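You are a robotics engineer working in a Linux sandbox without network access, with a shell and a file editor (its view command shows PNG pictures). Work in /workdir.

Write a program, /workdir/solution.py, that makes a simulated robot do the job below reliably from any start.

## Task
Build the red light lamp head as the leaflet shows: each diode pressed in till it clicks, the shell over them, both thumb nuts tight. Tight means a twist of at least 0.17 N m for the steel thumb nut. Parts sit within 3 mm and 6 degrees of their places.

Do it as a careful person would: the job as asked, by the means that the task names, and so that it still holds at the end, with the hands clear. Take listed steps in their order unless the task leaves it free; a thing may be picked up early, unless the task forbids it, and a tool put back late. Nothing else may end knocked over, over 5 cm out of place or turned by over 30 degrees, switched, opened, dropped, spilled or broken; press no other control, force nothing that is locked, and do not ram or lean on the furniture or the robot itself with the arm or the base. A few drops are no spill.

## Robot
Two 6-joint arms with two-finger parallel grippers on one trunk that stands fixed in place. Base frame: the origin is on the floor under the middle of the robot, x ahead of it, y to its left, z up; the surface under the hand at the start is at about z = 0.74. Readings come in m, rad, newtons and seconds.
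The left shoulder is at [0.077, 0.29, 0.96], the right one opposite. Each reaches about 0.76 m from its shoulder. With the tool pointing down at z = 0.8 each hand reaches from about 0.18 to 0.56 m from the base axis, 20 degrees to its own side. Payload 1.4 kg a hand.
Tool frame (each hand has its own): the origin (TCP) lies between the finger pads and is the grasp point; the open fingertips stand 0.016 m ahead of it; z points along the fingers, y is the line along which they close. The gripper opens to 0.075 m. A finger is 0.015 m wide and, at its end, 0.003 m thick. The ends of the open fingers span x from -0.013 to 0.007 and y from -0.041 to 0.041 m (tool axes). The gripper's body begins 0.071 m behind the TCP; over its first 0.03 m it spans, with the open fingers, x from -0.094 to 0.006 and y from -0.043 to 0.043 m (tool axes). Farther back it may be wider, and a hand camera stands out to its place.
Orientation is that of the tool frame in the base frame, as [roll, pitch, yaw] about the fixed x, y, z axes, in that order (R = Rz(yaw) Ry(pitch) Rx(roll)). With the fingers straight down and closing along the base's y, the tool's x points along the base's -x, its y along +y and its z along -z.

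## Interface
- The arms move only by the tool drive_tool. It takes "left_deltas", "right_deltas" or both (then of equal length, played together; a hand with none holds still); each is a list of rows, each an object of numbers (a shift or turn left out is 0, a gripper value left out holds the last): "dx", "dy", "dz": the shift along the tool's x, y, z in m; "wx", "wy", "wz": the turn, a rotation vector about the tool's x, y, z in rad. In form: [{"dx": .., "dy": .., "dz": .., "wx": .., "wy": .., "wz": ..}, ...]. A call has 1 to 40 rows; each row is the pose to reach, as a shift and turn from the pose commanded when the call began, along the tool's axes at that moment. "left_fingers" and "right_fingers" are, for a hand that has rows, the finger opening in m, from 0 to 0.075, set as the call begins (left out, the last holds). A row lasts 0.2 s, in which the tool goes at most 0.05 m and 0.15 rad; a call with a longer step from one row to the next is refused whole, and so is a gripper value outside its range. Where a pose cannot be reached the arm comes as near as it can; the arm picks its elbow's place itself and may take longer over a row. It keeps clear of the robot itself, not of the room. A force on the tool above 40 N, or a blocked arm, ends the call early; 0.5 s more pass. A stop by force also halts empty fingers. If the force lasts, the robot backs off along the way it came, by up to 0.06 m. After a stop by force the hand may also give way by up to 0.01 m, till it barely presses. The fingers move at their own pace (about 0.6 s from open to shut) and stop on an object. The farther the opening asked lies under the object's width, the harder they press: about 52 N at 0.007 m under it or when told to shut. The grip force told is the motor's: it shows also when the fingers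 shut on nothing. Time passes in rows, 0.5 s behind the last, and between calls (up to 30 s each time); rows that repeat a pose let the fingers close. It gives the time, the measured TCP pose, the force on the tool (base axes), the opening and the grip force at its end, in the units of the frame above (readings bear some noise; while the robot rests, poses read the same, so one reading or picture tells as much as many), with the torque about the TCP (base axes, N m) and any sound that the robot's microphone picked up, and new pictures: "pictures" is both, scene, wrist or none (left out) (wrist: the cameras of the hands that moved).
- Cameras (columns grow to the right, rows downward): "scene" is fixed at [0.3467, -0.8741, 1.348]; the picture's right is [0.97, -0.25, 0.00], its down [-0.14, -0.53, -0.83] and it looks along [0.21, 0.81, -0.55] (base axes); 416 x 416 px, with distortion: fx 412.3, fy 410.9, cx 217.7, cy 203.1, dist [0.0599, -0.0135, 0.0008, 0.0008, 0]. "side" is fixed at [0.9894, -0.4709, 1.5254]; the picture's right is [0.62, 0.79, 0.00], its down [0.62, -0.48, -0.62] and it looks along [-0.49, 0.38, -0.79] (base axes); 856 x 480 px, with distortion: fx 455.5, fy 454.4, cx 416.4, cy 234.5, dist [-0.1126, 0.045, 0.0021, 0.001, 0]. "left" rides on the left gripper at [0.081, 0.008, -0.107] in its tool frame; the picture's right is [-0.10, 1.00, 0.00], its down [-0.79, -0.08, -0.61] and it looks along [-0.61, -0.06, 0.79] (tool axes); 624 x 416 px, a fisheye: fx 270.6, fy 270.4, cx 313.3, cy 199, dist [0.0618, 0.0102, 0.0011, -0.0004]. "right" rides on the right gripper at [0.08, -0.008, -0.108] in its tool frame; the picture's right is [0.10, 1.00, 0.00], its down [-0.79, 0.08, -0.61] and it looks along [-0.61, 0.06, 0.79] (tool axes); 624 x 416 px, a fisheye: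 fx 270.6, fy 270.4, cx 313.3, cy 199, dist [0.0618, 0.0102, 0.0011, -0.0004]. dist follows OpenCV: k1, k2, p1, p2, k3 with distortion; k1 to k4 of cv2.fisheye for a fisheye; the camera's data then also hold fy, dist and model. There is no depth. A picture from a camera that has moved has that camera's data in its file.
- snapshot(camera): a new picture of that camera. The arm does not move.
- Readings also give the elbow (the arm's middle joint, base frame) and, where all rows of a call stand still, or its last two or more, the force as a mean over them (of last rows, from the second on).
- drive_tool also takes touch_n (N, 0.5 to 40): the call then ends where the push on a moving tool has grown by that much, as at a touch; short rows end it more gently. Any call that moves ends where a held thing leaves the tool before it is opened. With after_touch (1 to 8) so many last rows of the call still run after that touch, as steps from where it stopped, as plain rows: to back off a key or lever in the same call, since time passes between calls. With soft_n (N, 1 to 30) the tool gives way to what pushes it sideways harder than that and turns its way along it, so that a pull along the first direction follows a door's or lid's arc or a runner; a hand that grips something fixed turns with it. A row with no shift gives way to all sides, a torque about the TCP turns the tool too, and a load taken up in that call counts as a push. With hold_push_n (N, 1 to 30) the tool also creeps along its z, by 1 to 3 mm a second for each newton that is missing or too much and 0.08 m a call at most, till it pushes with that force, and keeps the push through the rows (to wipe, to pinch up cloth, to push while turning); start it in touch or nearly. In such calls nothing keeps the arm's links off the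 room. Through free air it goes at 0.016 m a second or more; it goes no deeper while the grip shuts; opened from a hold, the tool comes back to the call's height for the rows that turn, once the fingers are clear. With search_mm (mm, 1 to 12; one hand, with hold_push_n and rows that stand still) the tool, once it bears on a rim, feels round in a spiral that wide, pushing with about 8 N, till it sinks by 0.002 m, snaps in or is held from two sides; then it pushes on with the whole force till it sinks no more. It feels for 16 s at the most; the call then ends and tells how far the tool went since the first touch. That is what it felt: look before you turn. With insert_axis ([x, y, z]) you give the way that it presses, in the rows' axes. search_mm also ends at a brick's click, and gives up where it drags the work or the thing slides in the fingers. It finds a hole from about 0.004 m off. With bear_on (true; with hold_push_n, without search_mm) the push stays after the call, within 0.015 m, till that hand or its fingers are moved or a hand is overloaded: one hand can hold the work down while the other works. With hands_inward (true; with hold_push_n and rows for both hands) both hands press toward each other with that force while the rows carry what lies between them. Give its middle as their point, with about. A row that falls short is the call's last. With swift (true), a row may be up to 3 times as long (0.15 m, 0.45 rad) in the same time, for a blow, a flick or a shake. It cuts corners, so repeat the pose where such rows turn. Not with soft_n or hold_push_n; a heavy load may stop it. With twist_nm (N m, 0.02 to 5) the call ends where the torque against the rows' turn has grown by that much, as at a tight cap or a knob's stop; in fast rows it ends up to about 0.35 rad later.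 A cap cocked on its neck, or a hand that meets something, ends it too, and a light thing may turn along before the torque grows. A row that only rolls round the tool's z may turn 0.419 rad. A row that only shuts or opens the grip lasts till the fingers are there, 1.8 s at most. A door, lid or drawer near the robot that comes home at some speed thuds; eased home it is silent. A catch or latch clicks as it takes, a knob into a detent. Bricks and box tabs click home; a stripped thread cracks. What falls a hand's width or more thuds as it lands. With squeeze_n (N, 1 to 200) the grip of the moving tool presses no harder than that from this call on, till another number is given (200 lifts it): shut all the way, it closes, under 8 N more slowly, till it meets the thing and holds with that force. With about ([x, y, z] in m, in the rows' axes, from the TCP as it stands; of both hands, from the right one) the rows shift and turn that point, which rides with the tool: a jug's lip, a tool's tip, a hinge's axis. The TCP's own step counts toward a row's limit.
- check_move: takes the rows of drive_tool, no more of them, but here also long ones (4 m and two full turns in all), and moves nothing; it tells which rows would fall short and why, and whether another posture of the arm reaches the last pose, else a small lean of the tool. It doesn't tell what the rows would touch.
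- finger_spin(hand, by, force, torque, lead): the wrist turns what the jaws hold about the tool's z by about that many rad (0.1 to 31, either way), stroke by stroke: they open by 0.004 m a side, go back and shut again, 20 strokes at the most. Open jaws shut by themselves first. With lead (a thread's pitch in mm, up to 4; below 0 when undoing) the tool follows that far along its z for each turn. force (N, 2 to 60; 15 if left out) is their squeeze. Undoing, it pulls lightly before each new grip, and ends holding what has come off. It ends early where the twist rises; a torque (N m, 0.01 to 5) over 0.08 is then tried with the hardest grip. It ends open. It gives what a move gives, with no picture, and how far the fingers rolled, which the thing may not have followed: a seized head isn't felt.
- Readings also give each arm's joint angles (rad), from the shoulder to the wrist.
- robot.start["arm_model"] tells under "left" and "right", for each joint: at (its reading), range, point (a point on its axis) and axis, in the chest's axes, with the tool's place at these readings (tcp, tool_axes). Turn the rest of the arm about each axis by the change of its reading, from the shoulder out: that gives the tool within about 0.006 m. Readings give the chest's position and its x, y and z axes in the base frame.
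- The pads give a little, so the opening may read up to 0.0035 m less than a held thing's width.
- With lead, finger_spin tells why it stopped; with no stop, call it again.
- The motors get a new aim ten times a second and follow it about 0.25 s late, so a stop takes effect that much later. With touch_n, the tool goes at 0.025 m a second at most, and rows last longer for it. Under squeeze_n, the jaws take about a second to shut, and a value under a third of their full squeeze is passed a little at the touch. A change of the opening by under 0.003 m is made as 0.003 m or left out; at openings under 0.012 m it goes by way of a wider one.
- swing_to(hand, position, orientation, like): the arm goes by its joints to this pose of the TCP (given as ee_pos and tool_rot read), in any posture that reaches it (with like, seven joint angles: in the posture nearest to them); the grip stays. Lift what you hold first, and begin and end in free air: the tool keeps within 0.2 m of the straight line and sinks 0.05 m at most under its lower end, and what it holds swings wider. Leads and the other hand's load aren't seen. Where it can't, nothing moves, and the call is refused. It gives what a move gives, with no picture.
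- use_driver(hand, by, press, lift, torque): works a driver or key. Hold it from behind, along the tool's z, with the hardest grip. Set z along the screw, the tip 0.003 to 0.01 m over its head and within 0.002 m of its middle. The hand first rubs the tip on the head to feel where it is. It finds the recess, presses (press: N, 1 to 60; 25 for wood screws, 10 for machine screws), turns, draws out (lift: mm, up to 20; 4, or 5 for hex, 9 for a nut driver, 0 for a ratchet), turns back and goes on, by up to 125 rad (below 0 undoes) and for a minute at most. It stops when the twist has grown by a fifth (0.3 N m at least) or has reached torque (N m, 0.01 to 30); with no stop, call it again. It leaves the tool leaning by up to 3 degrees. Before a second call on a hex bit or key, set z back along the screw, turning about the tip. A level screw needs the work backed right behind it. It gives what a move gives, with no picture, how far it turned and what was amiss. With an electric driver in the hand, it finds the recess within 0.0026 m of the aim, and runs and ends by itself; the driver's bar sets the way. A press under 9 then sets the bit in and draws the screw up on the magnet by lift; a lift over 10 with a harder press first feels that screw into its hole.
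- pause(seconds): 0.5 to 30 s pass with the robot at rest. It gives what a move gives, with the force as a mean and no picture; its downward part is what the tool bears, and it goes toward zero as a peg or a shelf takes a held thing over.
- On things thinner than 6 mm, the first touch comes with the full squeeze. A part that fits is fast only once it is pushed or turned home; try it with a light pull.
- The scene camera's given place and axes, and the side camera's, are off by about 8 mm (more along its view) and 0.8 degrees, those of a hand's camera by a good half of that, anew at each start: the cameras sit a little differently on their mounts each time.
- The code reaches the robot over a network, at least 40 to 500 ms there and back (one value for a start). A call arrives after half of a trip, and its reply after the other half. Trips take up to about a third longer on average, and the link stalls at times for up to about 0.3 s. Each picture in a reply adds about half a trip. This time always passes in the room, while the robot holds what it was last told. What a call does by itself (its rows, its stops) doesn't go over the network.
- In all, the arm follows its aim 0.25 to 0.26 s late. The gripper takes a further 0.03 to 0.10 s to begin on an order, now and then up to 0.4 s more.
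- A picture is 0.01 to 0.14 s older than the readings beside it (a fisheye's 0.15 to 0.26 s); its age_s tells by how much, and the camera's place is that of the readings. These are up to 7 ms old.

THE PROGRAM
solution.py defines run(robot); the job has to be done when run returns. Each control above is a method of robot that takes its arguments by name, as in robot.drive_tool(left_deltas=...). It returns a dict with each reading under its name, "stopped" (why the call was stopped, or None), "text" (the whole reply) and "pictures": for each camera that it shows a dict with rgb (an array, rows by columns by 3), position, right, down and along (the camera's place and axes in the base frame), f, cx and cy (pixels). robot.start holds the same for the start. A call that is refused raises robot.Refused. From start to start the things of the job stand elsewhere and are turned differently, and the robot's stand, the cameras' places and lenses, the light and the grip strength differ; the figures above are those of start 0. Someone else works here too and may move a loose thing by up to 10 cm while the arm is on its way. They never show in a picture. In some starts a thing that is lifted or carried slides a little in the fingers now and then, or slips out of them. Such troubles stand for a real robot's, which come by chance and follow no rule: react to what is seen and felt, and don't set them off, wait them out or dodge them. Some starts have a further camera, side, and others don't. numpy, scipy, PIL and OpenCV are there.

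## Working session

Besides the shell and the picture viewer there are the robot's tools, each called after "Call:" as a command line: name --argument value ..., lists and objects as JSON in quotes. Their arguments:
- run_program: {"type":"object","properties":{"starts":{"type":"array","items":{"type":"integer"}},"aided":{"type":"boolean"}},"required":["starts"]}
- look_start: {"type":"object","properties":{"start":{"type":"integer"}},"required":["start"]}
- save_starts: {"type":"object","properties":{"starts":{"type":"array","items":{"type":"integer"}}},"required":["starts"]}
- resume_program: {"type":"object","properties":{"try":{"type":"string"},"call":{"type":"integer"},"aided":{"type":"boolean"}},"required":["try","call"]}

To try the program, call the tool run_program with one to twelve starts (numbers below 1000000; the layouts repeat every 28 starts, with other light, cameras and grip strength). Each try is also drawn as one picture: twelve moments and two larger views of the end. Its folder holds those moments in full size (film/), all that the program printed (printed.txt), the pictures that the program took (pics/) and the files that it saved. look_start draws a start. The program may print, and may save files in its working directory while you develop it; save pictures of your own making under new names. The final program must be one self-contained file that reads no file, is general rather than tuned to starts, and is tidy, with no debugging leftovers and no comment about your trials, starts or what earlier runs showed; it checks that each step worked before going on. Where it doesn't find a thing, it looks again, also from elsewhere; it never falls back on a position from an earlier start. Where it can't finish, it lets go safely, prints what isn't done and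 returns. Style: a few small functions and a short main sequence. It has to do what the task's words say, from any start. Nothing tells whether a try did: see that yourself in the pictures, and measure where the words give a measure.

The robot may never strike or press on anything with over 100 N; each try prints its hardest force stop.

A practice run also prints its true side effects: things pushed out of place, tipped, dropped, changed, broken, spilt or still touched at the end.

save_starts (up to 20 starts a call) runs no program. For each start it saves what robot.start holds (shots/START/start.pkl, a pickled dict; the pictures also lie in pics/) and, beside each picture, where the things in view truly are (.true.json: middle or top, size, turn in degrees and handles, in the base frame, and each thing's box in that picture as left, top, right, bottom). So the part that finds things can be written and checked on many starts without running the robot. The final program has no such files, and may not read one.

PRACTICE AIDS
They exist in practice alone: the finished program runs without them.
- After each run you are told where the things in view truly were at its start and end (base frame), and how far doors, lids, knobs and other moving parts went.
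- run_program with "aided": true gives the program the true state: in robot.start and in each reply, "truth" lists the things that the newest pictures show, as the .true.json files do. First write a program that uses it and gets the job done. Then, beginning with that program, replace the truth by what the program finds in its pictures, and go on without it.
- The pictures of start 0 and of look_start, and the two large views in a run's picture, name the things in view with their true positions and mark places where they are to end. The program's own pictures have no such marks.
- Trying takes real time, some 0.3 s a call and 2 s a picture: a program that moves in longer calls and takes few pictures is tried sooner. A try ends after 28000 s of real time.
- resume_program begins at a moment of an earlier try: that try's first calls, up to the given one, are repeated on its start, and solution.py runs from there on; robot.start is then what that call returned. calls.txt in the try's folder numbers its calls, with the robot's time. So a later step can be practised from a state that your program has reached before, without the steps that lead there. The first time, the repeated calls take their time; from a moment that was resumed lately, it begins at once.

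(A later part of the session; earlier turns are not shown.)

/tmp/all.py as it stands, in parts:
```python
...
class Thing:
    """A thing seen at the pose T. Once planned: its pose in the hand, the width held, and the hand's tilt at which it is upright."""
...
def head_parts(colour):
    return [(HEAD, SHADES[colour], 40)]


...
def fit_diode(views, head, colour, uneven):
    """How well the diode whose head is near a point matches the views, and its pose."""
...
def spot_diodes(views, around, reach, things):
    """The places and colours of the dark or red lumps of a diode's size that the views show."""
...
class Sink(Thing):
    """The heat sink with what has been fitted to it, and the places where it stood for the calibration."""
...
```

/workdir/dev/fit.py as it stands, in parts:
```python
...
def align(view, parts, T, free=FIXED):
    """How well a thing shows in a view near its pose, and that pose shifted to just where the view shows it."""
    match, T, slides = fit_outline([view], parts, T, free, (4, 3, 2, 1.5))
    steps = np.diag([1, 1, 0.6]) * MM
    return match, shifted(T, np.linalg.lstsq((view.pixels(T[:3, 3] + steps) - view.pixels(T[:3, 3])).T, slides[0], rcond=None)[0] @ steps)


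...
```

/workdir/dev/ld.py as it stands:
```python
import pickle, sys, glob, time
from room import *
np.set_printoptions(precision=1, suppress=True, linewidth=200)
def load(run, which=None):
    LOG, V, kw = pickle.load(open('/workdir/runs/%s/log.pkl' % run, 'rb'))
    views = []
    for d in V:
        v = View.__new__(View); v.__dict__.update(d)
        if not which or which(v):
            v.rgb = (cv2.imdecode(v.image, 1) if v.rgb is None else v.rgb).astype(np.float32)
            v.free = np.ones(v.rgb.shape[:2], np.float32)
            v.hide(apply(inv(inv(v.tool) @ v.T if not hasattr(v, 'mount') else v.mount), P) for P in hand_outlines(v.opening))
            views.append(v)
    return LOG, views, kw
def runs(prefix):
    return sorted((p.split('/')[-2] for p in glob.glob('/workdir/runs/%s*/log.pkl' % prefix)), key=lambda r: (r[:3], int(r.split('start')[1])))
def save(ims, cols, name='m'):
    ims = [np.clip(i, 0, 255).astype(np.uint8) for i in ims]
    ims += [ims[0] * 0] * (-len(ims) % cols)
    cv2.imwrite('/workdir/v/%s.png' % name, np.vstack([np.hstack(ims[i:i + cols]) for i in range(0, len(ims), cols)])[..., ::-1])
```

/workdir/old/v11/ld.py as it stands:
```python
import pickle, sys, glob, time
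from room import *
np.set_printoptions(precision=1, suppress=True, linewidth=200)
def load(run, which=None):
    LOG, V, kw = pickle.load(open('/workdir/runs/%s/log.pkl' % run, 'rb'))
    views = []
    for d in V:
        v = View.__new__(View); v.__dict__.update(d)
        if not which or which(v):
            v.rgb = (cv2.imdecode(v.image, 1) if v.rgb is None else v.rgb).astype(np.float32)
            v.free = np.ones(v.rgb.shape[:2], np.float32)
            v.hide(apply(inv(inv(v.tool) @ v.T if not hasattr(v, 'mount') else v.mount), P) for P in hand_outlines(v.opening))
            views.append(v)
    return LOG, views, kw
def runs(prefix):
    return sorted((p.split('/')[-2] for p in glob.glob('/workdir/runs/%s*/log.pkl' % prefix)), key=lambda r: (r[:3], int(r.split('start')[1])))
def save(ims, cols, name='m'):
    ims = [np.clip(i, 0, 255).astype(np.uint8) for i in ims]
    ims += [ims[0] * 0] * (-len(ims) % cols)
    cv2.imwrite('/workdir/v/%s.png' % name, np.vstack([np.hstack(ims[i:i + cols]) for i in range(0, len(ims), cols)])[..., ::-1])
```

View /workdir/v/m.png

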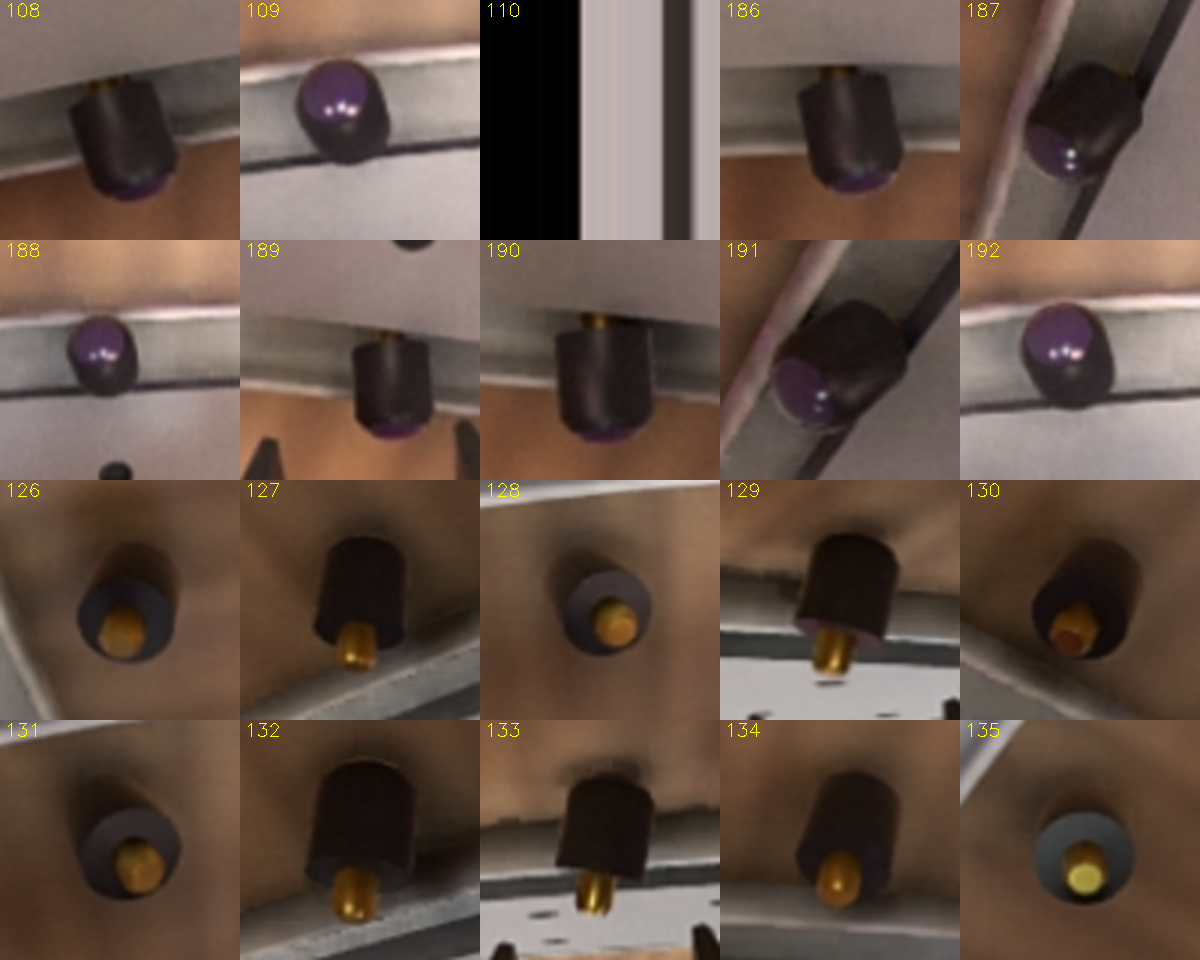

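```bash
cd /workdir/dev && cat fit.py && cat > a61.py <<'EOF'
from ld import *
import builtins; builtins.say=lambda *a:None
from handle import *
np.set_printoptions(precision=2)
def mk(kept):
    sink=Sink(); sink.T=np.array(kept['sink'])
    return [sink]+[Thing(k,np.array(T),c) for k,T,c in kept['things'] if k in('tray','dish')]
for r,groups,last,p in (('044_start127',[[107,108,109],[186,187,188],[190,191,192]],[189,193],np.array([.526,.091,.753])),('044_start128',[[126,127,128],[130,131,132],[134,135,136]],[129,133],np.array([.488,.189,.753]))):
    LOG,V,kw=load(r,lambda v:v.n in sum(groups,[])+last); V={v.n:v for v in V}
    print(kw['kept'].keys())
    things=mk(list(kw['kept'].values())[0])
    T=None
    for g in groups:
        vs=[V[n] for n in g]
        sp=spot_diodes(vs,p[:2],(.07,.07),things)
        print(r,g,[(q*1e3,c) for q,c in sp])
        m,T=fit_diode(vs,p,'black',True); print('  direct',round(m,2),T[:3,3]*1e3,T[:3,2])
        for q,c in sp:
            m,T2=fit_diode(vs,q,c,True); print('  spot',round(m,2),T2[:3,3]*1e3,T2[:3,2])
        for v in vs: print('     single',v.n,round(align(v,head_parts('black'),T)[0],2))
    for n in last: print('  last',n,align(V[n],head_parts('black'),T)[0])
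EOF
python3 a61.py
```

```text
from room import *

# ---------------------------------------------------------------- fitting a thing's outline to pictures

# What may change in a fit: shifts along and turns about the base's x, y, z.
FREE, LEVEL, ON_TABLE = np.array([(1, 1, 1, 1, 1, 1), (1, 1, 1, 0, 0, 1), (1, 1, 0, 0, 0, 1)])
UPRIGHT, SLIDING, FIXED = np.array([(1, 1, 1, 0, 0, 0), (1, 1, 0, 0, 0, 0), (0, 0, 0, 0, 0, 0)])


def outline(view, P, count):
    """Points along the outline of a convex body as the view shows it, their pixels and the outward normals there."""
    local = (P - view.eye) @ view.T[:3, :3]
    hull = P[cv2.convexHull((local[:, :2] / np.maximum(local[:, 2:], 0.01)).astype(np.float32), returnPoints=False)[:, 0]]
    sides = np.roll(hull, -1, 0) - hull
    ends = np.cumsum(norm(np.cross(sides, unit(hull - view.eye))))
    at = np.interp((np.arange(count) + 0.5) / count * ends[-1], np.r_[0, ends], np.arange(len(ends) + 1))
    k = at.astype(int)
    Q = hull[k] + sides[k] * (at - k)[:, None]
    uv = view.pixels(Q)
    return Q, uv, unit(view.pixels(Q + 0.001 * sides[k]) - uv) @ [[0, -1], [1, 0]]


def find_edges(view, uv, normal, span, shade):
    """How far out from these pixels a shade falls most steeply, and how plainly (0 to 1)."""
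    offsets = np.arange(-round(span * 2) - 3, round(span * 2) + 4) / 2
    lines = uv[:, None] + offsets[:, None] * normal[:, None]
    rgb = view.sample(lines)
    inner, outer = (rgb[:, :-5] + rgb[:, 1:-4]) / 2, (rgb[:, 5:] + rgb[:, 4:-1]) / 2
    fall = shade(inner - outer)
    k = peak(fall * np.exp(-0.5 * ((offsets[2:-3] + 0.25) / (span + 1)) ** 2))
    plain = np.take_along_axis(fall / (20 + (inner + outer).mean(-1) / 2), k.round().astype(int)[:, None], 1)[:, 0]
    return offsets[2] + 0.25 + k / 2, np.clip(plain * 2.5, 0, 1) * view.shows(lines).all(1)


def fit_outline(views, parts, T, free, spans, slides=0):
    """Moves a thing onto its outlines in the views, each of which may have slid by some pixels.

    Each part is a convex body: its points, the shade that is high inside it, and how many edge points to seek.
    The spans tell in mm how far each round seeks the edges. Gives the match (0 to 1), the pose and the slides.
    """
    slides = np.zeros((len(views), 2)) + slides
    prior = np.diag(1 / np.r_[[3.] * 3, [0.15] * 3, [1.2] * slides.size] ** 2)
    for span in spans:
        rows = []
        for k, view in enumerate(views):
            for points, shade, count in parts:
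                Q, uv, normal = outline(view, apply(T, points), count)
                found, plain = find_edges(view, uv + slides[k], normal, span * MM * view.f[0] / norm(Q.mean(0) - view.eye), shade)
                slope = np.einsum('inj,nj->ni', view.pixels(Q + 0.01 * MM * np.eye(3)[:, None]) - uv, normal) * 100
                rows.append(np.c_[found + normal @ slides[k], plain, view.shows(uv), np.c_[slope, np.cross(Q - T[:3, 3], slope) / MM] * free,
                                  np.kron(np.eye(len(views))[k], normal)])
        rows = np.vstack(rows)
        miss, plain, seen, J, left = *rows.T[:3], rows[:, 3:], rows[:, 0]
        for soft in (span, span / 2, 0.6):
            weight = plain / (1 + (left / soft) ** 2)
            x = np.linalg.solve(J.T * weight @ J + prior, J.T * weight @ miss)
            left = miss - J @ x
        T, slides = pose(T[:3, 3] + x[:3] * MM, rot(x[3:6]) @ T[:3, :3]), x[6:].reshape(-1, 2)
    return plain @ np.exp(-(left / 0.8) ** 2) / max(seen.sum(), min(0.7 * len(seen) / len(views), 60)), T, slides


def align(view, parts, T, free=FIXED):
    """How well a thing shows in a view near its pose, and that pose shifted to just where the view shows it."""
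    match, T, slides = fit_outline([view], parts, T, free, (4, 3, 2, 1.5))
    steps = np.diag([1, 1, 0.6]) * MM
    return match, shifted(T, np.linalg.lstsq((view.pixels(T[:3, 3] + steps) - view.pixels(T[:3, 3])).T, slides[0], rcond=None)[0] @ steps)


def track(view, parts, T):
    """Like align, for a large thing that may have slid and turned on the table."""
    starts = T, fit_outline([view], parts, T, ON_TABLE, (10, 7, 5))[1]
    return max((align(view, parts, start, LEVEL) for start in starts), key=lambda f: f[0])
dict_keys(['diodes', 'shell'])
044_start127 [107, 108, 109] [(array([526.,  91., 748.]), 'black'), (array([512.,  87., 762.]), 'black'), (array([530.,  77., 748.]), 'black')]
  direct 0.44 [526.27  91.39 751.04] [ 0.16 -0.63  0.76]
  spot 0.44 [526.28  91.38 751.04] [ 0.16 -0.63  0.76]
  spot 0.28 [512.22  85.74 768.65] [-1.   -0.03  0.01]
  spot 0.29 [526.07  84.75 749.27] [ 0.16 -0.32  0.93]
     single 107 0.46
     single 108 0.45
     single 109 0.67
044_start127 [186, 187, 188] [(array([528.,  91., 748.]), 'black'), (array([514.,  87., 762.]), 'black')]
  direct 0.64 [527.49  91.73 751.91] [ 0.18 -0.61  0.77]
  spot 0.65 [527.48  91.74 751.93] [ 0.18 -0.6   0.78]
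  spot 0.31 [517.91  86.62 763.79] [-0.86 -0.13  0.49]
     single 186 0.69
     single 187 0.45
     single 188 0.79
044_start127 [190, 191, 192] [(array([528.,  91., 748.]), 'black'), (array([514.,  87., 762.]), 'black')]
  direct 0.61 [526.45  91.38 753.16] [ 0.2  -0.62  0.76]
  spot 0.58 [526.56  91.51 752.98] [ 0.2  -0.61  0.77]
  spot 0.22 [519.64  86.34 766.76] [-1.   -0.03 -0.01]
     single 190 0.5
     single 191 0.59
     single 192 0.82
  last 189 0.18381828229508543
  last 193 0.7026545557714426
dict_keys(['diodes', 'shell'])
044_start128 [126, 127, 128] [(array([490., 189., 748.]), 'black')]
  direct 0.59 [488.24 189.29 754.2 ] [ 0.  0. -1.]
  spot 0.59 [488.24 189.29 754.19] [ 0.  0. -1.]
     single 126 0.38
     single 127 0.51
     single 128 0.36
044_start128 [130, 131, 132] [(array([490., 189., 748.]), 'black'), (array([456., 147., 748.]), 'black'), (array([434., 147., 748.]), 'black'), (array([492., 175., 748.]), 'black'), (array([494., 203., 762.]), 'black')]
  direct 0.51 [488.06 188.96 753.53] [ 0.  0. -1.]
  spot 0.51 [488.06 188.96 753.53] [ 0.  0. -1.]
  spot 0.21 [456.41 131.44 734.11] [-1.    0.01  0.02]
  spot 0.18 [436.16 144.75 752.71] [0.66 0.44 0.61]
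  spot 0.23 [490.75 181.35 752.16] [ 0.26 -0.82 -0.51]
  spot 0.23 [491.87 197.66 762.9 ] [0.44 0.9  0.03]
     single 130 0.31
     single 131 0.33
     single 132 0.33
044_start128 [134, 135, 136] [(array([490., 187., 748.]), 'black')]
  direct 0.45 [489.54 190.51 750.88] [-0.25 -0.27  0.93]
  spot 0.45 [489.56 190.51 750.89] [-0.25 -0.27  0.93]
     single 134 0.51
     single 135 0.41
     single 136 0.4
  last 129 0.31488085367023066
  last 133 0.35248864287858633
```

```bash
cd /workdir/runs && sed -n 60,112p 044_start131/notes.txt | cut -c1-200; echo; sed -n 254,360p 044_start127/notes.txt | grep -v regrip | cut -c1-150
```

```text
DONE 4 real 760
d7 t=656 v81 red [532.2 131.3 752.3] tilt 91 az -4 m 0.83 tries 0 
   plan left lean 180 at [ 0.  0. 13.] w 0.025 0.014 tilt 31 roll -1 cost 9.0 of 9.7
   take: seen shift [ 0.3 -0.9  0.5] miss [-1.4 -0.  -0.8  0.1 -0.3  0.1] F [0.6 1.4 5.3]
   stage at [320.  80.] heading -105 axis 90.0 cost 0.2
   down: miss [ 0.9 -0.3  0.1  0.2  0.2  0.1] dz -0.1 F [ 1.4 -0.4  1.6]
   not found [319.   79.9 747.8]
tray 0.92 0.60 [500.4 186.2]
dish 0.89 0.84 [ 495.7 -224.7]
shell 0.81 [ 496.6 -197.   750.4] [-0.2 -0.  57. ]
nut 0.86 collar 0.01 [ 559.6 -260.6  751. ]
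nut 0.92 collar 0.01 [ 404.8 -278.6  751. ]
survey t=757 [('b', 571, 160, 758, 1.01), ('b', 526, 208, 758, 1.01), ('b', 516, 287, 748, 0.98), ('b', 402, 175, 756, 0.83), ('r', 263, -32, 751, 0.49)]
d7 t=783 v98 red [262.9 -33.9 748.8] tilt 86 az 7 m 0.80 tries 0 
   no plan left
   no plan right
d7 t=795 v100 red [262.6 -34.5 747.8] tilt 89 az 6 m 0.80 tries 1 
   no plan left
   no plan right
d7 t=808 v102 red [262.  -34.6 748.3] tilt 85 az 7 m 0.78 tries 2 
   no plan left
   no plan right
tray 0.93 0.64 [500.1 185.5]
dish 0.89 0.78 [ 496.  -225.5]
shell 0.86 [ 497.3 -198.   750.4] [-0.2 -0.  57. ]
nut 0.92 collar 0.01 [ 561.3 -262.1  751. ]
nut 0.93 collar 0.05 [ 405.  -279.3  751. ]
survey t=870 [('b', 525, 207, 759, 0.98), ('b', 570, 160, 758, 1.01), ('b', 517, 286, 748, 0.99), ('r', 264, -34, 747, 0.84), ('b', 402, 174, 756, 0.77)]
d7 t=896 v116 red [263.1 -33.7 749.3] tilt 84 az 7 m 0.76 tries 0 
   no plan left
   plan right lean -70 at [ 3.2  0.  16. ] w 0.016 0.008 tilt 11 roll 31 cost 8.6 of 11.2
   take: seen shift [ 0.4 -0.1 -0.1] miss [ -2.1   7.7 -10.3  -0.4   0.    0.3] F [0.9 1.5 1. ]
d7 t=938 v119 red [263.  -34.5 749.3] tilt 92 az 5 m 0.80 tries 1 
   no plan left
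   plan right lean -80 at [ 3.  0. 17.] w 0.016 0.008 tilt 10 roll 31 cost 10.0 of 13.8
   take: seen shift [ 0.   0.5 -0.1] miss [-0.3  0.1 -0.4  0.3 -0.2 -0. ] F [-0.8  0.9  0.7]
   stage at [ 300. -200.] heading 90 axis 90.0 cost 0.2
   down: miss [-0.2 -0.8 -1.5 -0.1 -0.  -0. ] dz 1.5 F [-0.2  0.2  1.1]
d7 t=984 v122 red [ 300.8 -199.3  748.2] tilt 90 az -90 m 0.90 tries -2 
   plan right lean -40 at [ 1.1  0.  14.3] w 0.016 0.014 tilt 50 roll 1 cost 2.6 of 3.0
   take: seen shift [-0.2 -0.   0. ] miss [-0.2 -0.4 -0.5  0.2  0.  -0.1] F [-0.1  0.   0. ]
   stage at [ 320. -200.] heading 60 axis 0.0 cost 0.3
   down: miss [-0.3  1.   1.6 -0.4  0.1  0.1] dz -1.4 F [ 1.2  0.8 -0.3]
d7 t=1021 v125 red [ 319.2 -199.7  752.6] tilt 0 az 0 m 0.95 tries -2 
   plan right lean 0 at [ 0.  0. 15.] w 0.016 0.014 tilt -0 roll 0 cost 0.8 of 0.8
   take: seen shift [-0.1  0.4 -0.1] miss [-0.5  0.3 -0.1  0.2 -0.3 -0.1] F [-1.1  0.4 -0.2]
   hover miss [-0.1 -0.1  0.3 -0.  -0.2 -0.2]
   [t=1045.9 d7] ['the right tool went since the first touch: [0.0, -0.0001, -0.0048]', 'heard: snap', 'stopped in row 7 (right hand): it sank and bears again, or is held from two sides']
   pressed [-1.9  0.8 -0.9] F [-0.8 -1.6  5.7]
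DONE 7 real 1167
d1 t=1069 v130 black [570.1 162.5 760. ] tilt 0 az 0 m 0.87 tries 0 
   plan left lean -30 at [-4.5  0.  11.6] w 0.016 0.014 tilt -30 roll 0 cost 2.4 of 2.5
   take: seen shift [-0.1 -1.2  0. ] miss [ 0.1  0.  -0.1 -0.1 -0.1  0.1] F [-0.2 -0.2  0.7]

DONE nut real 2313
bench [283.7 -41.  740. ] 81.13974809911348 0.7081476415693152
nut 0.93 collar 0.01 [ 472.7 -296.1  751. ]
nut1 t=1840 v226 steel [ 472.7 -296.1  751. ] tilt 0 az 0 m 0.93 tries 0 
   plan right lean 0 at [ 0.  0. 12.] w 0.0246 0.014 tilt -0 roll 0 cost 0.6 of 0.7
   take: seen shift [ 0.3 -1.   0.2] miss [ 0.2 -0.  -0.6  0.4  0.1 -0.2] F [-0.6  0.2  0.4]
   stage at [ 320. -200.] heading 0 axis 0.0 cost 0.1
   down: miss [-0.5 -0.5  2.3  0.   0.1  0. ] dz -2.3 F [-0.1 -0.7  0.9]
nut 0.99 collar 0.03 [ 320.4 -199.9  747. ]
nut1 t=1867 v229 steel [ 320.4 -199.9  747. ] tilt 0 az 0 m 0.99 tries -2 
   plan right lean 0 at [ 0.  0. 12.] w 0.0246 0.014 tilt -0 roll 0 cost 0.6 of 0.6
   take: seen shift [ 0.2 -0.1 -0. ] miss [-0.2  0.2 -0.1 -0.1  0.   0.1] F [-0.5  0.   0.4]
   hover miss [-0.1  0.4  0.8  0.  -0.2  0.2]
   [t=1902.3 nut1] ['the right tool went since the first touch: [0.0, 0.0003, 0.0]']
   dropped [-0.4  1.5  7.1] [-1.4  0.1  7. ]
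   stage at [ 300. -200.] heading 120 axis 0.0 cost 0.1
   down: miss [-0.8 -1.5 -0.6 -0.2 -0.6 -0.6] dz 0.6 F [0.8 0.4 1.1]
bench [283.2 -41.1 740. ] 81.03420502686362 0.7081476415693152
nut 0.91 collar 0.03 [ 300.5 -198.1  747. ]
nut1 t=1924 v234 steel [ 300.5 -198.1  747. ] tilt 0 az 0 m 0.91 tries -2 
   plan right lean 0 at [ 0.  0. 12.] w 0.0246 0.014 tilt -0 roll 0 cost 0.6 of 0.6
   take: seen shift [ 0.3 -0.3 -0.1] miss [ 0.4  0.3 -0.1 -0.1 -0.  -0.1] F [-0.3 -0.7  0. ]
   hover miss [-0.  -0.4 -0.1  0.2 -0.1 -0.1]
   [t=1958.8 nut1] ['the right tool went since the first touch: [0.0004, 0.0005, 0.0]']
   dropped [0.8 0.3 7.6] [-1.3 -0.4  4.8]
   stage at [ 300. -200.] heading 90 axis 0.0 cost 0.2
   down: miss [-0.2 -3.2 -0.1  0.2 -0.3 -0.5] dz 0.1 F [-0.2 -1.   0.4]
bench [283.6 -42.5 740. ] 80.81379511850372 0.7081476415693152
nut 0.95 collar 0.02 [ 303.5 -200.4  747. ]
nut1 t=1982 v239 steel [ 303.5 -200.4  747. ] tilt 0 az 0 m 0.95 tries -2 
   plan right lean 0 at [ 0.  0. 12.] w 0.0246 0.014 tilt -0 roll 0 cost 0.6 of 0.6
   take: seen shift [-0.1  0.3  0.1] miss [-0.3  0.1  0.8 -0.4  0.  -0. ] F [ 0.9  1.1 -1.1]
   hover miss [ 0.4  0.2  0.6 -0.   0.1 -0.1]
   [t=2019.1 nut1] ['the right tool went since the first touch: [0.0006, 0.0005, 0.0]']
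   dropped [ 1.6 -0.   7.1] [-2.4 -1.7  6.2]
   stage at [ 320. -200.] heading 90 axis 0.0 cost 0.3
   down: miss [-1.3 -2.3  0.6 -0.1 -0.4 -0.6] dz -0.6 F [0.2 0.4 0.2]
bench [283.8 -41.5 740. ] 80.85113890559938 0.7081476415693152
nut 0.92 collar 0.05 [ 321.8 -198.6  747. ]
tipped nut 0.003 0.59 [ 322.3 -193.6  750.6] [-1.9 -6.9  6.9] 2
nut1 t=2040 v244 steel [ 321.8 -198.6  747. ] tilt 0 az 0 m 0.92 tries -2 
   plan right lean 0 at [ 0.   0.  13.5] w 0.0246 0.014 tilt -0 roll 0 cost 0.6 of 0.6
   take: seen shift [ 0.5 -0.4 -0.1] miss [-0.4 -1.   0.9 -0.1 -0.1  0. ] F [-0.5 -0.1  0.4]
   hover miss [-0.3 -0.5  0.4  0.1 -0.2  0.1]
   [t=2075.0 nut1] ['the right tool went since the first touch: [-0.0044, 0.0019, -0.0084]', 'stopped in row 7 (right hand): it sank and bears again, 
   dropped [-5.4  2.8 -0.2] [-0.5 -1.1  0.8]
   first turn 4.0 [-5.4  2.5 -1.9] [ 0.3 -2.4  5.4] [  3. -18.   3.]
   stroke to 8.0 [-3.3  2.9 -1.6] [-0.5 -0.9  4.4] Mz -0.04
   stroke to 12.0 [-1.4  1.9 -1.4] [-0.2  0.1  5.4] Mz 0.03
   stroke to 16.0 [-2.6  1.4 -2.3] [-1.5 -0.7  3.6] Mz 0.01
   stroke to 20.0 [-2.1  2.2 -3. ] [0.1 1.  5.5] Mz 0.04
   stroke to 23.9 [-1.9  2.  -1.9] [ 0.8 -0.7  5.3] Mz 0.06
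   stroke to 27.9 [-1.6  2.2 -2.4] [-1.3 -0.5  3.3] Mz 0.08
   stroke to 31.9 [-2.1  2.1 -2. ] [0.7 0.3 5.3] Mz -0.03
   stroke to 34.0 [-1.6 -0.2 -1.6] [1.2 1.2 7. ] Mz 0.04
   step 0.20 turned 34.2 twist 0.02 [ 1.3 -1.6 -2.6] [-2.5 -2.2 14.7] open 22.8
   step 0.20 turned 34.4 twist -0.05 [ 0.4 -1.3 -2.6] [-1.9  0.  13.8] open 22.8
   step 0.20 turned 34.6 twist -0.01 [-0.7 -0.7 -3.2] [-0.7 -1.2 14.6] open 22.8
   step 0.20 turned 34.8 twist 0.04 [-0.7 -1.  -3.1] [-2.1 -0.6 15. ] open 22.8
   step 0.20 turned 35.0 twist -0.01 [-1.4 -0.8 -3.2] [-2.  -2.4 13.3] open 22.8
   step 0.19 turned 35.2 twist -0.01 [-1.8 -0.7 -3.4] [ 0.  -0.8 16.1] open 22.8
   step 0.20 turned 35.4 twist -0.05 [-1.8 -1.2 -3.4] [ 0.8  1.6 15.1] open 22.8
   step 0.20 turned 35.6 twist -0.02 [-2.  -0.9 -3.4] [-0.1 -0.1 14.7] open 22.8
   step 0.20 turned 35.8 twist 0.04 [-2.3 -0.7 -3.5] [-1.3 -2.  14.3] open 22.8
   step 0.19 turned 36.0 twist 0.00 [-2.2 -0.5 -3.5] [-1.2 -2.3 13.4] open 22.8
   step 0.20 turned 36.2 twist 0.02 [-3.5  0.4 -3.9] [-2.5 -3.5 12.7] open 22.8
   step 0.20 turned 36.4 twist -0.01 [-2.8  0.2 -3.9] [-1.9 -2.5 13.8] open 23.1
   step 0.20 turned 36.6 twist -0.06 [-1.9  0.3 -3.9] [-1.  -2.6 13. ] open 23.1
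   step 0.20 turned 36.8 twist -0.02 [-2.2  0.6 -3.9] [ 0.3 -0.6 14.5] open 23.1
   step 0.19 turned 37.0 twist 0.01 [-2.5  1.3 -4.5] [-1.1 -2.2 16.2] open 23.1
   step 0.20 turned 37.1 twist -0.02 [-1.3  0.8 -4.7] [-3.4 -4.8 13.9] open 23.1
   step 0.19 turned 37.3 twist -0.01 [-1.3  1.4 -4.3] [-3.1 -2.9 15.7] open 23.1
   step 0.19 turned 37.5 twist 0.00 [-0.6  1.2 -4.4] [-2.6 -3.2 16.8] open 23.1
   step 0.19 turned 37.7 twist 0.12 [ 0.2  1.2 -4.6] [-5.2 -5.7 13. ] open 23.1
   step 0.19 turned 37.9 twist 0.27 [ 0.8  1.1 -4.9] [-4.1 -5.4 15.4] open 23.1
   step 0.17 turned 38.1 twist 0.21 [-0.1 -0.6 -1.4] [-2.7 -1.  14. ] open 22.8
   step 0.18 turned 38.3 twist 0.38 [-0.5 -0.3 -1.9] [-3.4  0.8 14.3] open 23.1
DONE nut real 3149
bench [282.7 -42.5 740. ] 79.245422194362 0.7081476415693152
   step 0.14 turned 38.8 twist 0.44 [-0.5 -0.5 -1.5] [-2.2  1.3 11.2] open 23.1
   step 0.21 turned 39.0 twist 0.34 [-0.7 -1.4 -2.4] [-1.6  0.7 13.6] open 23.7
```

```bash
cd /workdir/dev && cat room.py && sed -n 1,60p cam.py
```

```text
from sinkv import *

# ---------------------------------------------------------------- the things and the hand as solids

# Each solid in mm: middle (x, y), half length, half width, corner radius, foot, top, wall (0: full).
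SOLIDS = {'sink': [(0, 0, 95, 28, 0, 0, 27.5, 0), (-78, 0, 8, 8, 8, 0, 54, 0), (78, 0, 8, 8, 8, 0, 54, 0)],
          'tray': [(0, 0, 110, 65, 14, 0, 12.5, 2.5), (0, 0, 110, 65, 14, 0, 4, 0), (0, 0, 89, 43, 0, 0, 13, 0)],
          'dish': [(0, 0, 115, 85, 14, 0, 12, 2.5), (0, 0, 115, 85, 14, 0, 4, 0)],
          'shell': [(0, 0, 95, 28, 0, -7, 7, 0)],
          'nut': [(0, 0, 12.3, 12.3, 12.3, -7, 7, 0)],
          'obstacle': [(0, 0, 20, 20, 20, 0, 20, 0)],
          'diode': [(0, 0, 8, 8, 8, -5.5, 12, 0), (0, 0, 3.5, 3.5, 3.5, -12.5, 0, 0)]}
TABLE_MIDDLE, LEAFLET_X, BEAM_X, BEAM_TOP, ARM_FOOT = (0.45, -0.1), 0.67, 0.172, 0.88, (0.057, 0.29)
TIP, OPEN = 0.016, 0.075
# A finger's sections in mm: z, where it ends toward -x, and its thickness. Toward +x it ends at FINGER_BACK.
FINGER = np.array([(16, -4.7, 2.7), (13, -7.4, 3.2), (9, -11, 4), (4, -15.6, 4.8), (-2, -21, 6), (-8, -26.5, 7),
                   (-20, -37, 12.5), (-34, -50, 18.5), (-47, -62, 24), (-61, -75, 26)]) * MM
FINGER_BACK = 0.0065
BODY = np.array([(x, y, z) for x, z in [(-50, -55), (-64, -54), (-79, -54), (-93, -53), (-93, -68), (-94, -84), (-94, -100)]
                 for y in np.linspace(-45, 45, 9)] + [(x, y, z) for x, z in [(88, -88), (110, -125)] for y in (-25, 0, 25)]) * MM
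# The wrist's motor, from the wrist's hub along its axis.
HOUSING = np.concatenate([circle(10, 0.04, along) for along in (0.06, 0.085, 0.11)])[:, ::-1]


def finger_points(opening):
    return np.array([(x, s * (opening / 2 + y), z) for z, end, thick in FINGER for x in np.linspace(end, FINGER_BACK, 5)
                     for y in (0, thick) for s in (-1, 1)])


def hand_points(opening):
    return np.r_[finger_points(opening), BODY]


def hand_outlines(opening):
    """The outlines of the fingers and of the gripper's body as the hand's camera sees them."""
    finger = np.array([(FINGER_BACK, thick, z) for z, _, thick in FINGER] + [(end, 0, z) for z, end, _ in FINGER[::-1]]
                      + [(FINGER_BACK, 0, TIP)]) + [0, opening / 2, 0]
    half = max(0.044, opening / 2 + 0.026)
    return [finger, finger * [1, -1, 1], np.c_[[FINGER_BACK] * 4, [-half, half, half, -half], [-0.06, -0.06, -0.14, -0.14]]]


class Thing:
    """A thing seen at the pose T. Once planned: its pose in the hand, the width held, and the hand's tilt at which it is upright."""

    def __init__(self, kind, T, colour=None, match=1):
        self.kind, self.T, self.colour, self.match, self.solids, self.tries = kind, T, colour, match, list(SOLIDS[kind]), 0
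        self.grasp = self.width = self.tilt = None

    @property
    def at(self):
        return self.T[:3, 3]

    def distance(self, P):
        x, y, z = (apply(inv(self.T), P) / MM).T
        nearest = np.inf
        for x0, y0, length, width, radius, foot, top, wall in self.solids:
            a, b = abs(x - x0) - length + radius, abs(y - y0) - width + radius
            a = np.hypot(np.maximum(a, 0), np.maximum(b, 0)) + np.minimum(np.maximum(a, b), 0) - radius
            a, b = abs(a + wall / 2) - wall / 2 if wall else a, np.maximum(z - top, foot - z)
            nearest = np.minimum(nearest, np.hypot(np.maximum(a, 0), np.maximum(b, 0)) + np.minimum(np.maximum(a, b), 0))
        return nearest * MM

    def corners(self, count=24):
        """Points round the foot and the top of its solids, in its own frame."""
        around = circle(count) @ turn(np.pi / count)
        return np.concatenate([np.sign(around) * [length - radius, width - radius, 0] + around * radius + [x, y, z]
                               for x, y, length, width, radius, foot, top, _ in self.solids for z in (foot, top)]) * MM


def of_kind(things, *kinds):
    return [t for t in things if t.kind in kinds]


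def clearance(things, poses, points, enough=0.03):
    """How near the points, carried by each of the poses, come to the table, the leaflet, the robot and the things."""
    P = apply(poses, points)
    x, y, z = np.moveaxis(P, -1, 0)
    robot = np.minimum(np.maximum(x - BEAM_X, z - BEAM_TOP), np.hypot(x - ARM_FOOT[0], abs(y) - ARM_FOOT[1]) - 0.08)
    gaps = np.minimum(np.minimum(z - TABLE, LEAFLET_X + 0.25 * (z - TABLE) - x), robot)
    for thing in things:
        low, high = (f(apply(thing.T, thing.corners(8)), 0) for f in (np.min, np.max))
        near = (P[..., 2] < high[2] + enough) & (abs(P[..., :2] - (low + high)[:2] / 2) < (high - low)[:2] / 2 + enough).all(-1)
        gaps[near] = np.minimum(gaps[near], thing.distance(P[near]))
    return np.minimum(gaps.min(-1), enough)
from geom import *

# ---------------------------------------------------------------- pictures

class View:
    """A picture with its lens, the camera's pose T, and the pixels that the robot's own hand leaves free."""

    def __init__(self, pic):
        self.rgb = np.asarray(pic['rgb'], np.float32)
        self.free = np.ones(self.rgb.shape[:2], np.float32)
        self.f, self.c = np.array([pic['f'], pic['fy']]), np.array([pic['cx'], pic['cy']])
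        self.dist, self.fisheye = np.asarray(pic['dist'], float), pic['model'] == 'fisheye'
        axes = np.array([pic['right'], pic['down'], pic['along']]).T
        self.T = pose(pic['position'], Rotation.from_matrix(axes).as_matrix())

    @property
    def eye(self):
        return self.T[:3, 3]

    def lens(self, P):
        """Pixels of points given in the camera's frame."""
        k = self.dist
        if self.fisheye:
            r = norm(P[..., :2]) + 1e-12
            t = np.arctan2(r, P[..., 2])
            s = t * t
            xy = P[..., :2] * (t * (1 + s * (k[0] + s * (k[1] + s * (k[2] + s * k[3])))) / r)[..., None]
        else:
            x, y = np.moveaxis(np.clip(P[..., :2] / np.maximum(P[..., 2:], 1e-3), -1.5, 1.5), -1, 0)
            s = x * x + y * y
            g = 1 + s * (k[0] + s * (k[1] + s * k[4])) + 2 * k[2] * y + 2 * k[3] * x
            xy = np.stack([x * g + k[3] * s, y * g + k[2] * s], -1)
        return xy * self.f + self.c

    def pixels(self, P):
        return self.lens((P - self.eye) @ self.T[:3, :3])

    def sample(self, uv, image=None):
        """Values of the picture, or of an image of its size, at these pixels."""
        image = self.rgb if image is None else image
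        flat = np.asarray(uv, np.float32).reshape(-1, uv.shape[-2], 2)
        return cv2.remap(image, flat, None, cv2.INTER_LINEAR).reshape(uv.shape[:-1] + image.shape[2:])

    def shows(self, uv):
        return self.sample(uv, self.free) > 0.99

    def map(self, P):
        """The colours at points of the room, and which of them are in view."""
        uv = self.pixels(P)
        return self.sample(uv), self.shows(uv)

    def hide(self, outlines):
        """Marks the dark corners, and what lies within outlines given in the camera's frame, as not in view."""
        self.free = cv2.circle(self.free * 0, tuple(map(int, self.c)), 290, 1, -1)
        for P in outlines:
            P = np.concatenate([np.linspace(a, b, 8) for a, b in zip(P, np.roll(P, -1, 0))])
            cv2.fillPoly(self.free, [self.lens(P).round().astype(np.int32)], 0)
        self.free = cv2.erode(self.free, np.ones((7, 7)))
```

```bash
cd /workdir/runs && sed -n 254,360p 044_start127/notes.txt | grep regrip | cut -c1-150; grep -h "dropped" 04[024]_*/notes.txt | cut -c1-40 | tr -s ' ' | awk '{printf "%s|", $0} END {print ""}' | sed 's/dropped//g'
```

```text
   regrip t=2094 match 0.75 yaw 81.7 [294.2  36.4 808. ] []
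   regrip t=2118 match 0.75 yaw 81.9 [292.9  36.9 807. ] []
   regrip t=2142 match 0.74 yaw 81.8 [293.8  36.6 807.2] []
   regrip t=2165 match 0.75 yaw 81.9 [293.8  35.8 806.7] []
   regrip t=2189 match 0.75 yaw 82.0 [293.   36.4 805.7] []
   regrip t=2213 match 0.76 yaw 82.0 [292.8  36.  805.3] []
   regrip t=2238 match 0.74 yaw 82.0 [292.9  35.8 805. ] []
   regrip t=2262 match 0.74 yaw 81.9 [293.   35.8 804.4] []
   regrip t=2280 match 0.76 yaw 82.0 [292.8  35.4 803.4] []
   regrip t=2324 match 0.78 yaw 80.2 [297.8  34.5 803.4] []
   regrip t=2346 match 0.66 yaw 79.6 [ 269.5 -118.4  803.8] []
  [ 0.3 0.1 -3.4] [-5.4 -0.1 |  [ 0.8 -1. -3.8] [1. 1.1 7.6|  [-0. 0.3 -4.2] [1.3 2.2 6.8|  [-0.2 -1. -3.8] [0.8 2.1 9.9|  [-4.4 0.1 -1.2] [0.1 0.7 1.7|  [-0.3 0.6 -4.5] [-0.4 -2.2 |  [-1.7 -0.2 -0. ] [-0.9 -0.4 |  [-0.4 -0.1 -3.6] [-0.8 0.9 |  [-0.3 -0.5 -3.7] [-2. 0.5 |  [-0.4 0.9 6.8] [2.4 0.9 7.7|  [-1.4 0.4 7.3] [-1.3 -0.6 |  [-0.9 1.6 -2. ] [-2.5 -3.8 |  [-1.8 1. -4.1] [2.5 3. 7.7|  [-0.3 0.3 -3.9] [0.1 0.4 9.9|  [-1.9 0.9 -3.3] [0.1 0.4 8.6|  [-1.2 0.6 -3.8] [-1.1 -1.4 |  [-1.2 1.1 -3.1] [-1.8 -1.2 |  [-0.9 0.9 -3.3] [-0.2 0.2 |  [ 0.1 0.3 -4.2] [-2.4 -2.8 |  [-4.6 0.4 -1.6] [ 0.5 -1.1 |  [-1.1 -1.1 -0.2] [-0.5 0.6 |  [-1.3 2.1 -3.4] [2.6 1.6 8.1|  [-0. 0.4 -3. ] [-0.3 -0.1 |  [ 1.3 -0.8 -2.6] [-1.5 0.4 |  [0.1 0.7 7.4] [1.5 1.4 9.6]|  [ 0.8 -0.6 7. ] [0.6 1.1 9.2|  [-0.4 0.5 7.1] [2. 1.2 9.7|  [-1.9 -1.8 -2.9] [3.3 1.5 8.8|  [-0.7 -0.8 -0.3] [-0.5 0.5 |  [-1.1 -1. -3. ] [-1.3 0.3 |  [0.3 0.6 6. ] [-1.7 -0.7 8.7|  [ 0.9 -0.9 -4.6] [-0.2 2.1 |  [-1.4 -1.4 -0.7] [-0.5 0.2 |  [0.2 0.8 7.8] [0.2 0.6 8.8]|  [ 1.8 -1.3 7.8] [0. 0.3 7.2|  [ 1.3 -1. 7.9] [-1.2 0.6 |  [ 1. -0.6 -3.5] [-3. -3. |  [-1.9 1.7 -3.8] [ 0. 1.2 1|  [-0.6 1. -3.9] [3.8 2.4 9.9|  [-2.2 -1.4 -1.6] [-0.5 0. |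  [-0.7 0.2 5.9] [-0.4 -2. |  [-0.4 0.2 6.7] [0.8 0.2 7.6|  [-4.9 0. -1. ] [ 0. -0.2 |  [-3.1 0.5 -0.9] [-1.6 0.1 |  [-2. -0.1 -4.5] [0.5 2.4 6.8|  [-1.9 1. -3. ] [1.5 1.1 8.7|  [-1. -0.7 0.4] [-0.8 0.4 |  [-2.7 0.8 -3.7] [1.3 2.7 7.5|  [-0.9 0.1 -3.7] [-0.4 -2.2 |  [-2.1 -1. 0.4] [0.9 0.5 1.3|  [ 1.2 -0.5 -3.8] [-2.8 -0.9 |  [-1.4 -0.7 -1.7] [-1.7 -1.1 |  [ 0.1 -0.7 -3.1] [-2.5 0. |  [-1.4 -0.4 -1.8] [1.7 1.4 6.4|  [ 0.5 -2.4 -2.3] [0.9 1.5 7.1|  [-2.6 1.2 0.1] [ 0.9 -1.2 |  [-1. 0.5 -4.1] [ 1.3 1.1 1|  [-0.1 0.7 -3.7] [ 0.7 -0.3 |  [-1.3 1.5 -4. ] [ 0.1 -0.1 |  [-3.1 0.9 0. ] [ 1.3 -0.9 |  [-1.4 -1. -3.9] [-1.3 -0.4 |  [-1.1 0.6 -3.7] [-1.4 -2.1 |  [-0.4 1.9 -4.5] [-0.1 -1.2 |  [-0.9 -0.2 -3.9] [-0.2 1.7 |  [-1.4 0.8 -2.6] [0.2 1.3 7.8|  [ 0.1 0.6 -3.7] [-1.1 -1.7 |  [1.4 0.1 0.5] [-0.9 -0.9 2.9|  [-0.5 0.7 -2.7] [-2.4 -3.6 |  [-0.4 1.5 7.1] [-1.4 0.1 |  [0.8 0.3 7.6] [-1.3 -0.4 4.8|  [ 1.6 -0. 7.1] [-2.4 -1.7 |  [-5.4 2.8 -0.2] [-0.5 -1.1 |  [-0.1 -1.2 -2.4] [-2.1 -2.3 |  [-2.1 -0.2 -0.8] [-1.4 1.5 |  [-2.3 0.3 -2.2] [1.6 1. 2.4|  [ 0.5 -0.3 -4.2] [-1.7 0.9 |  [-2.9 0.6 -1.8] [1.8 2.1 2.8|  [-0.9 0.7 -4.1] [-1.8 -2.3 |  [-3.9 1.1 0.7] [-1.2 -2. |  [-0.3 -1.5 -0.3] [0.4 0.6 0.7|
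```

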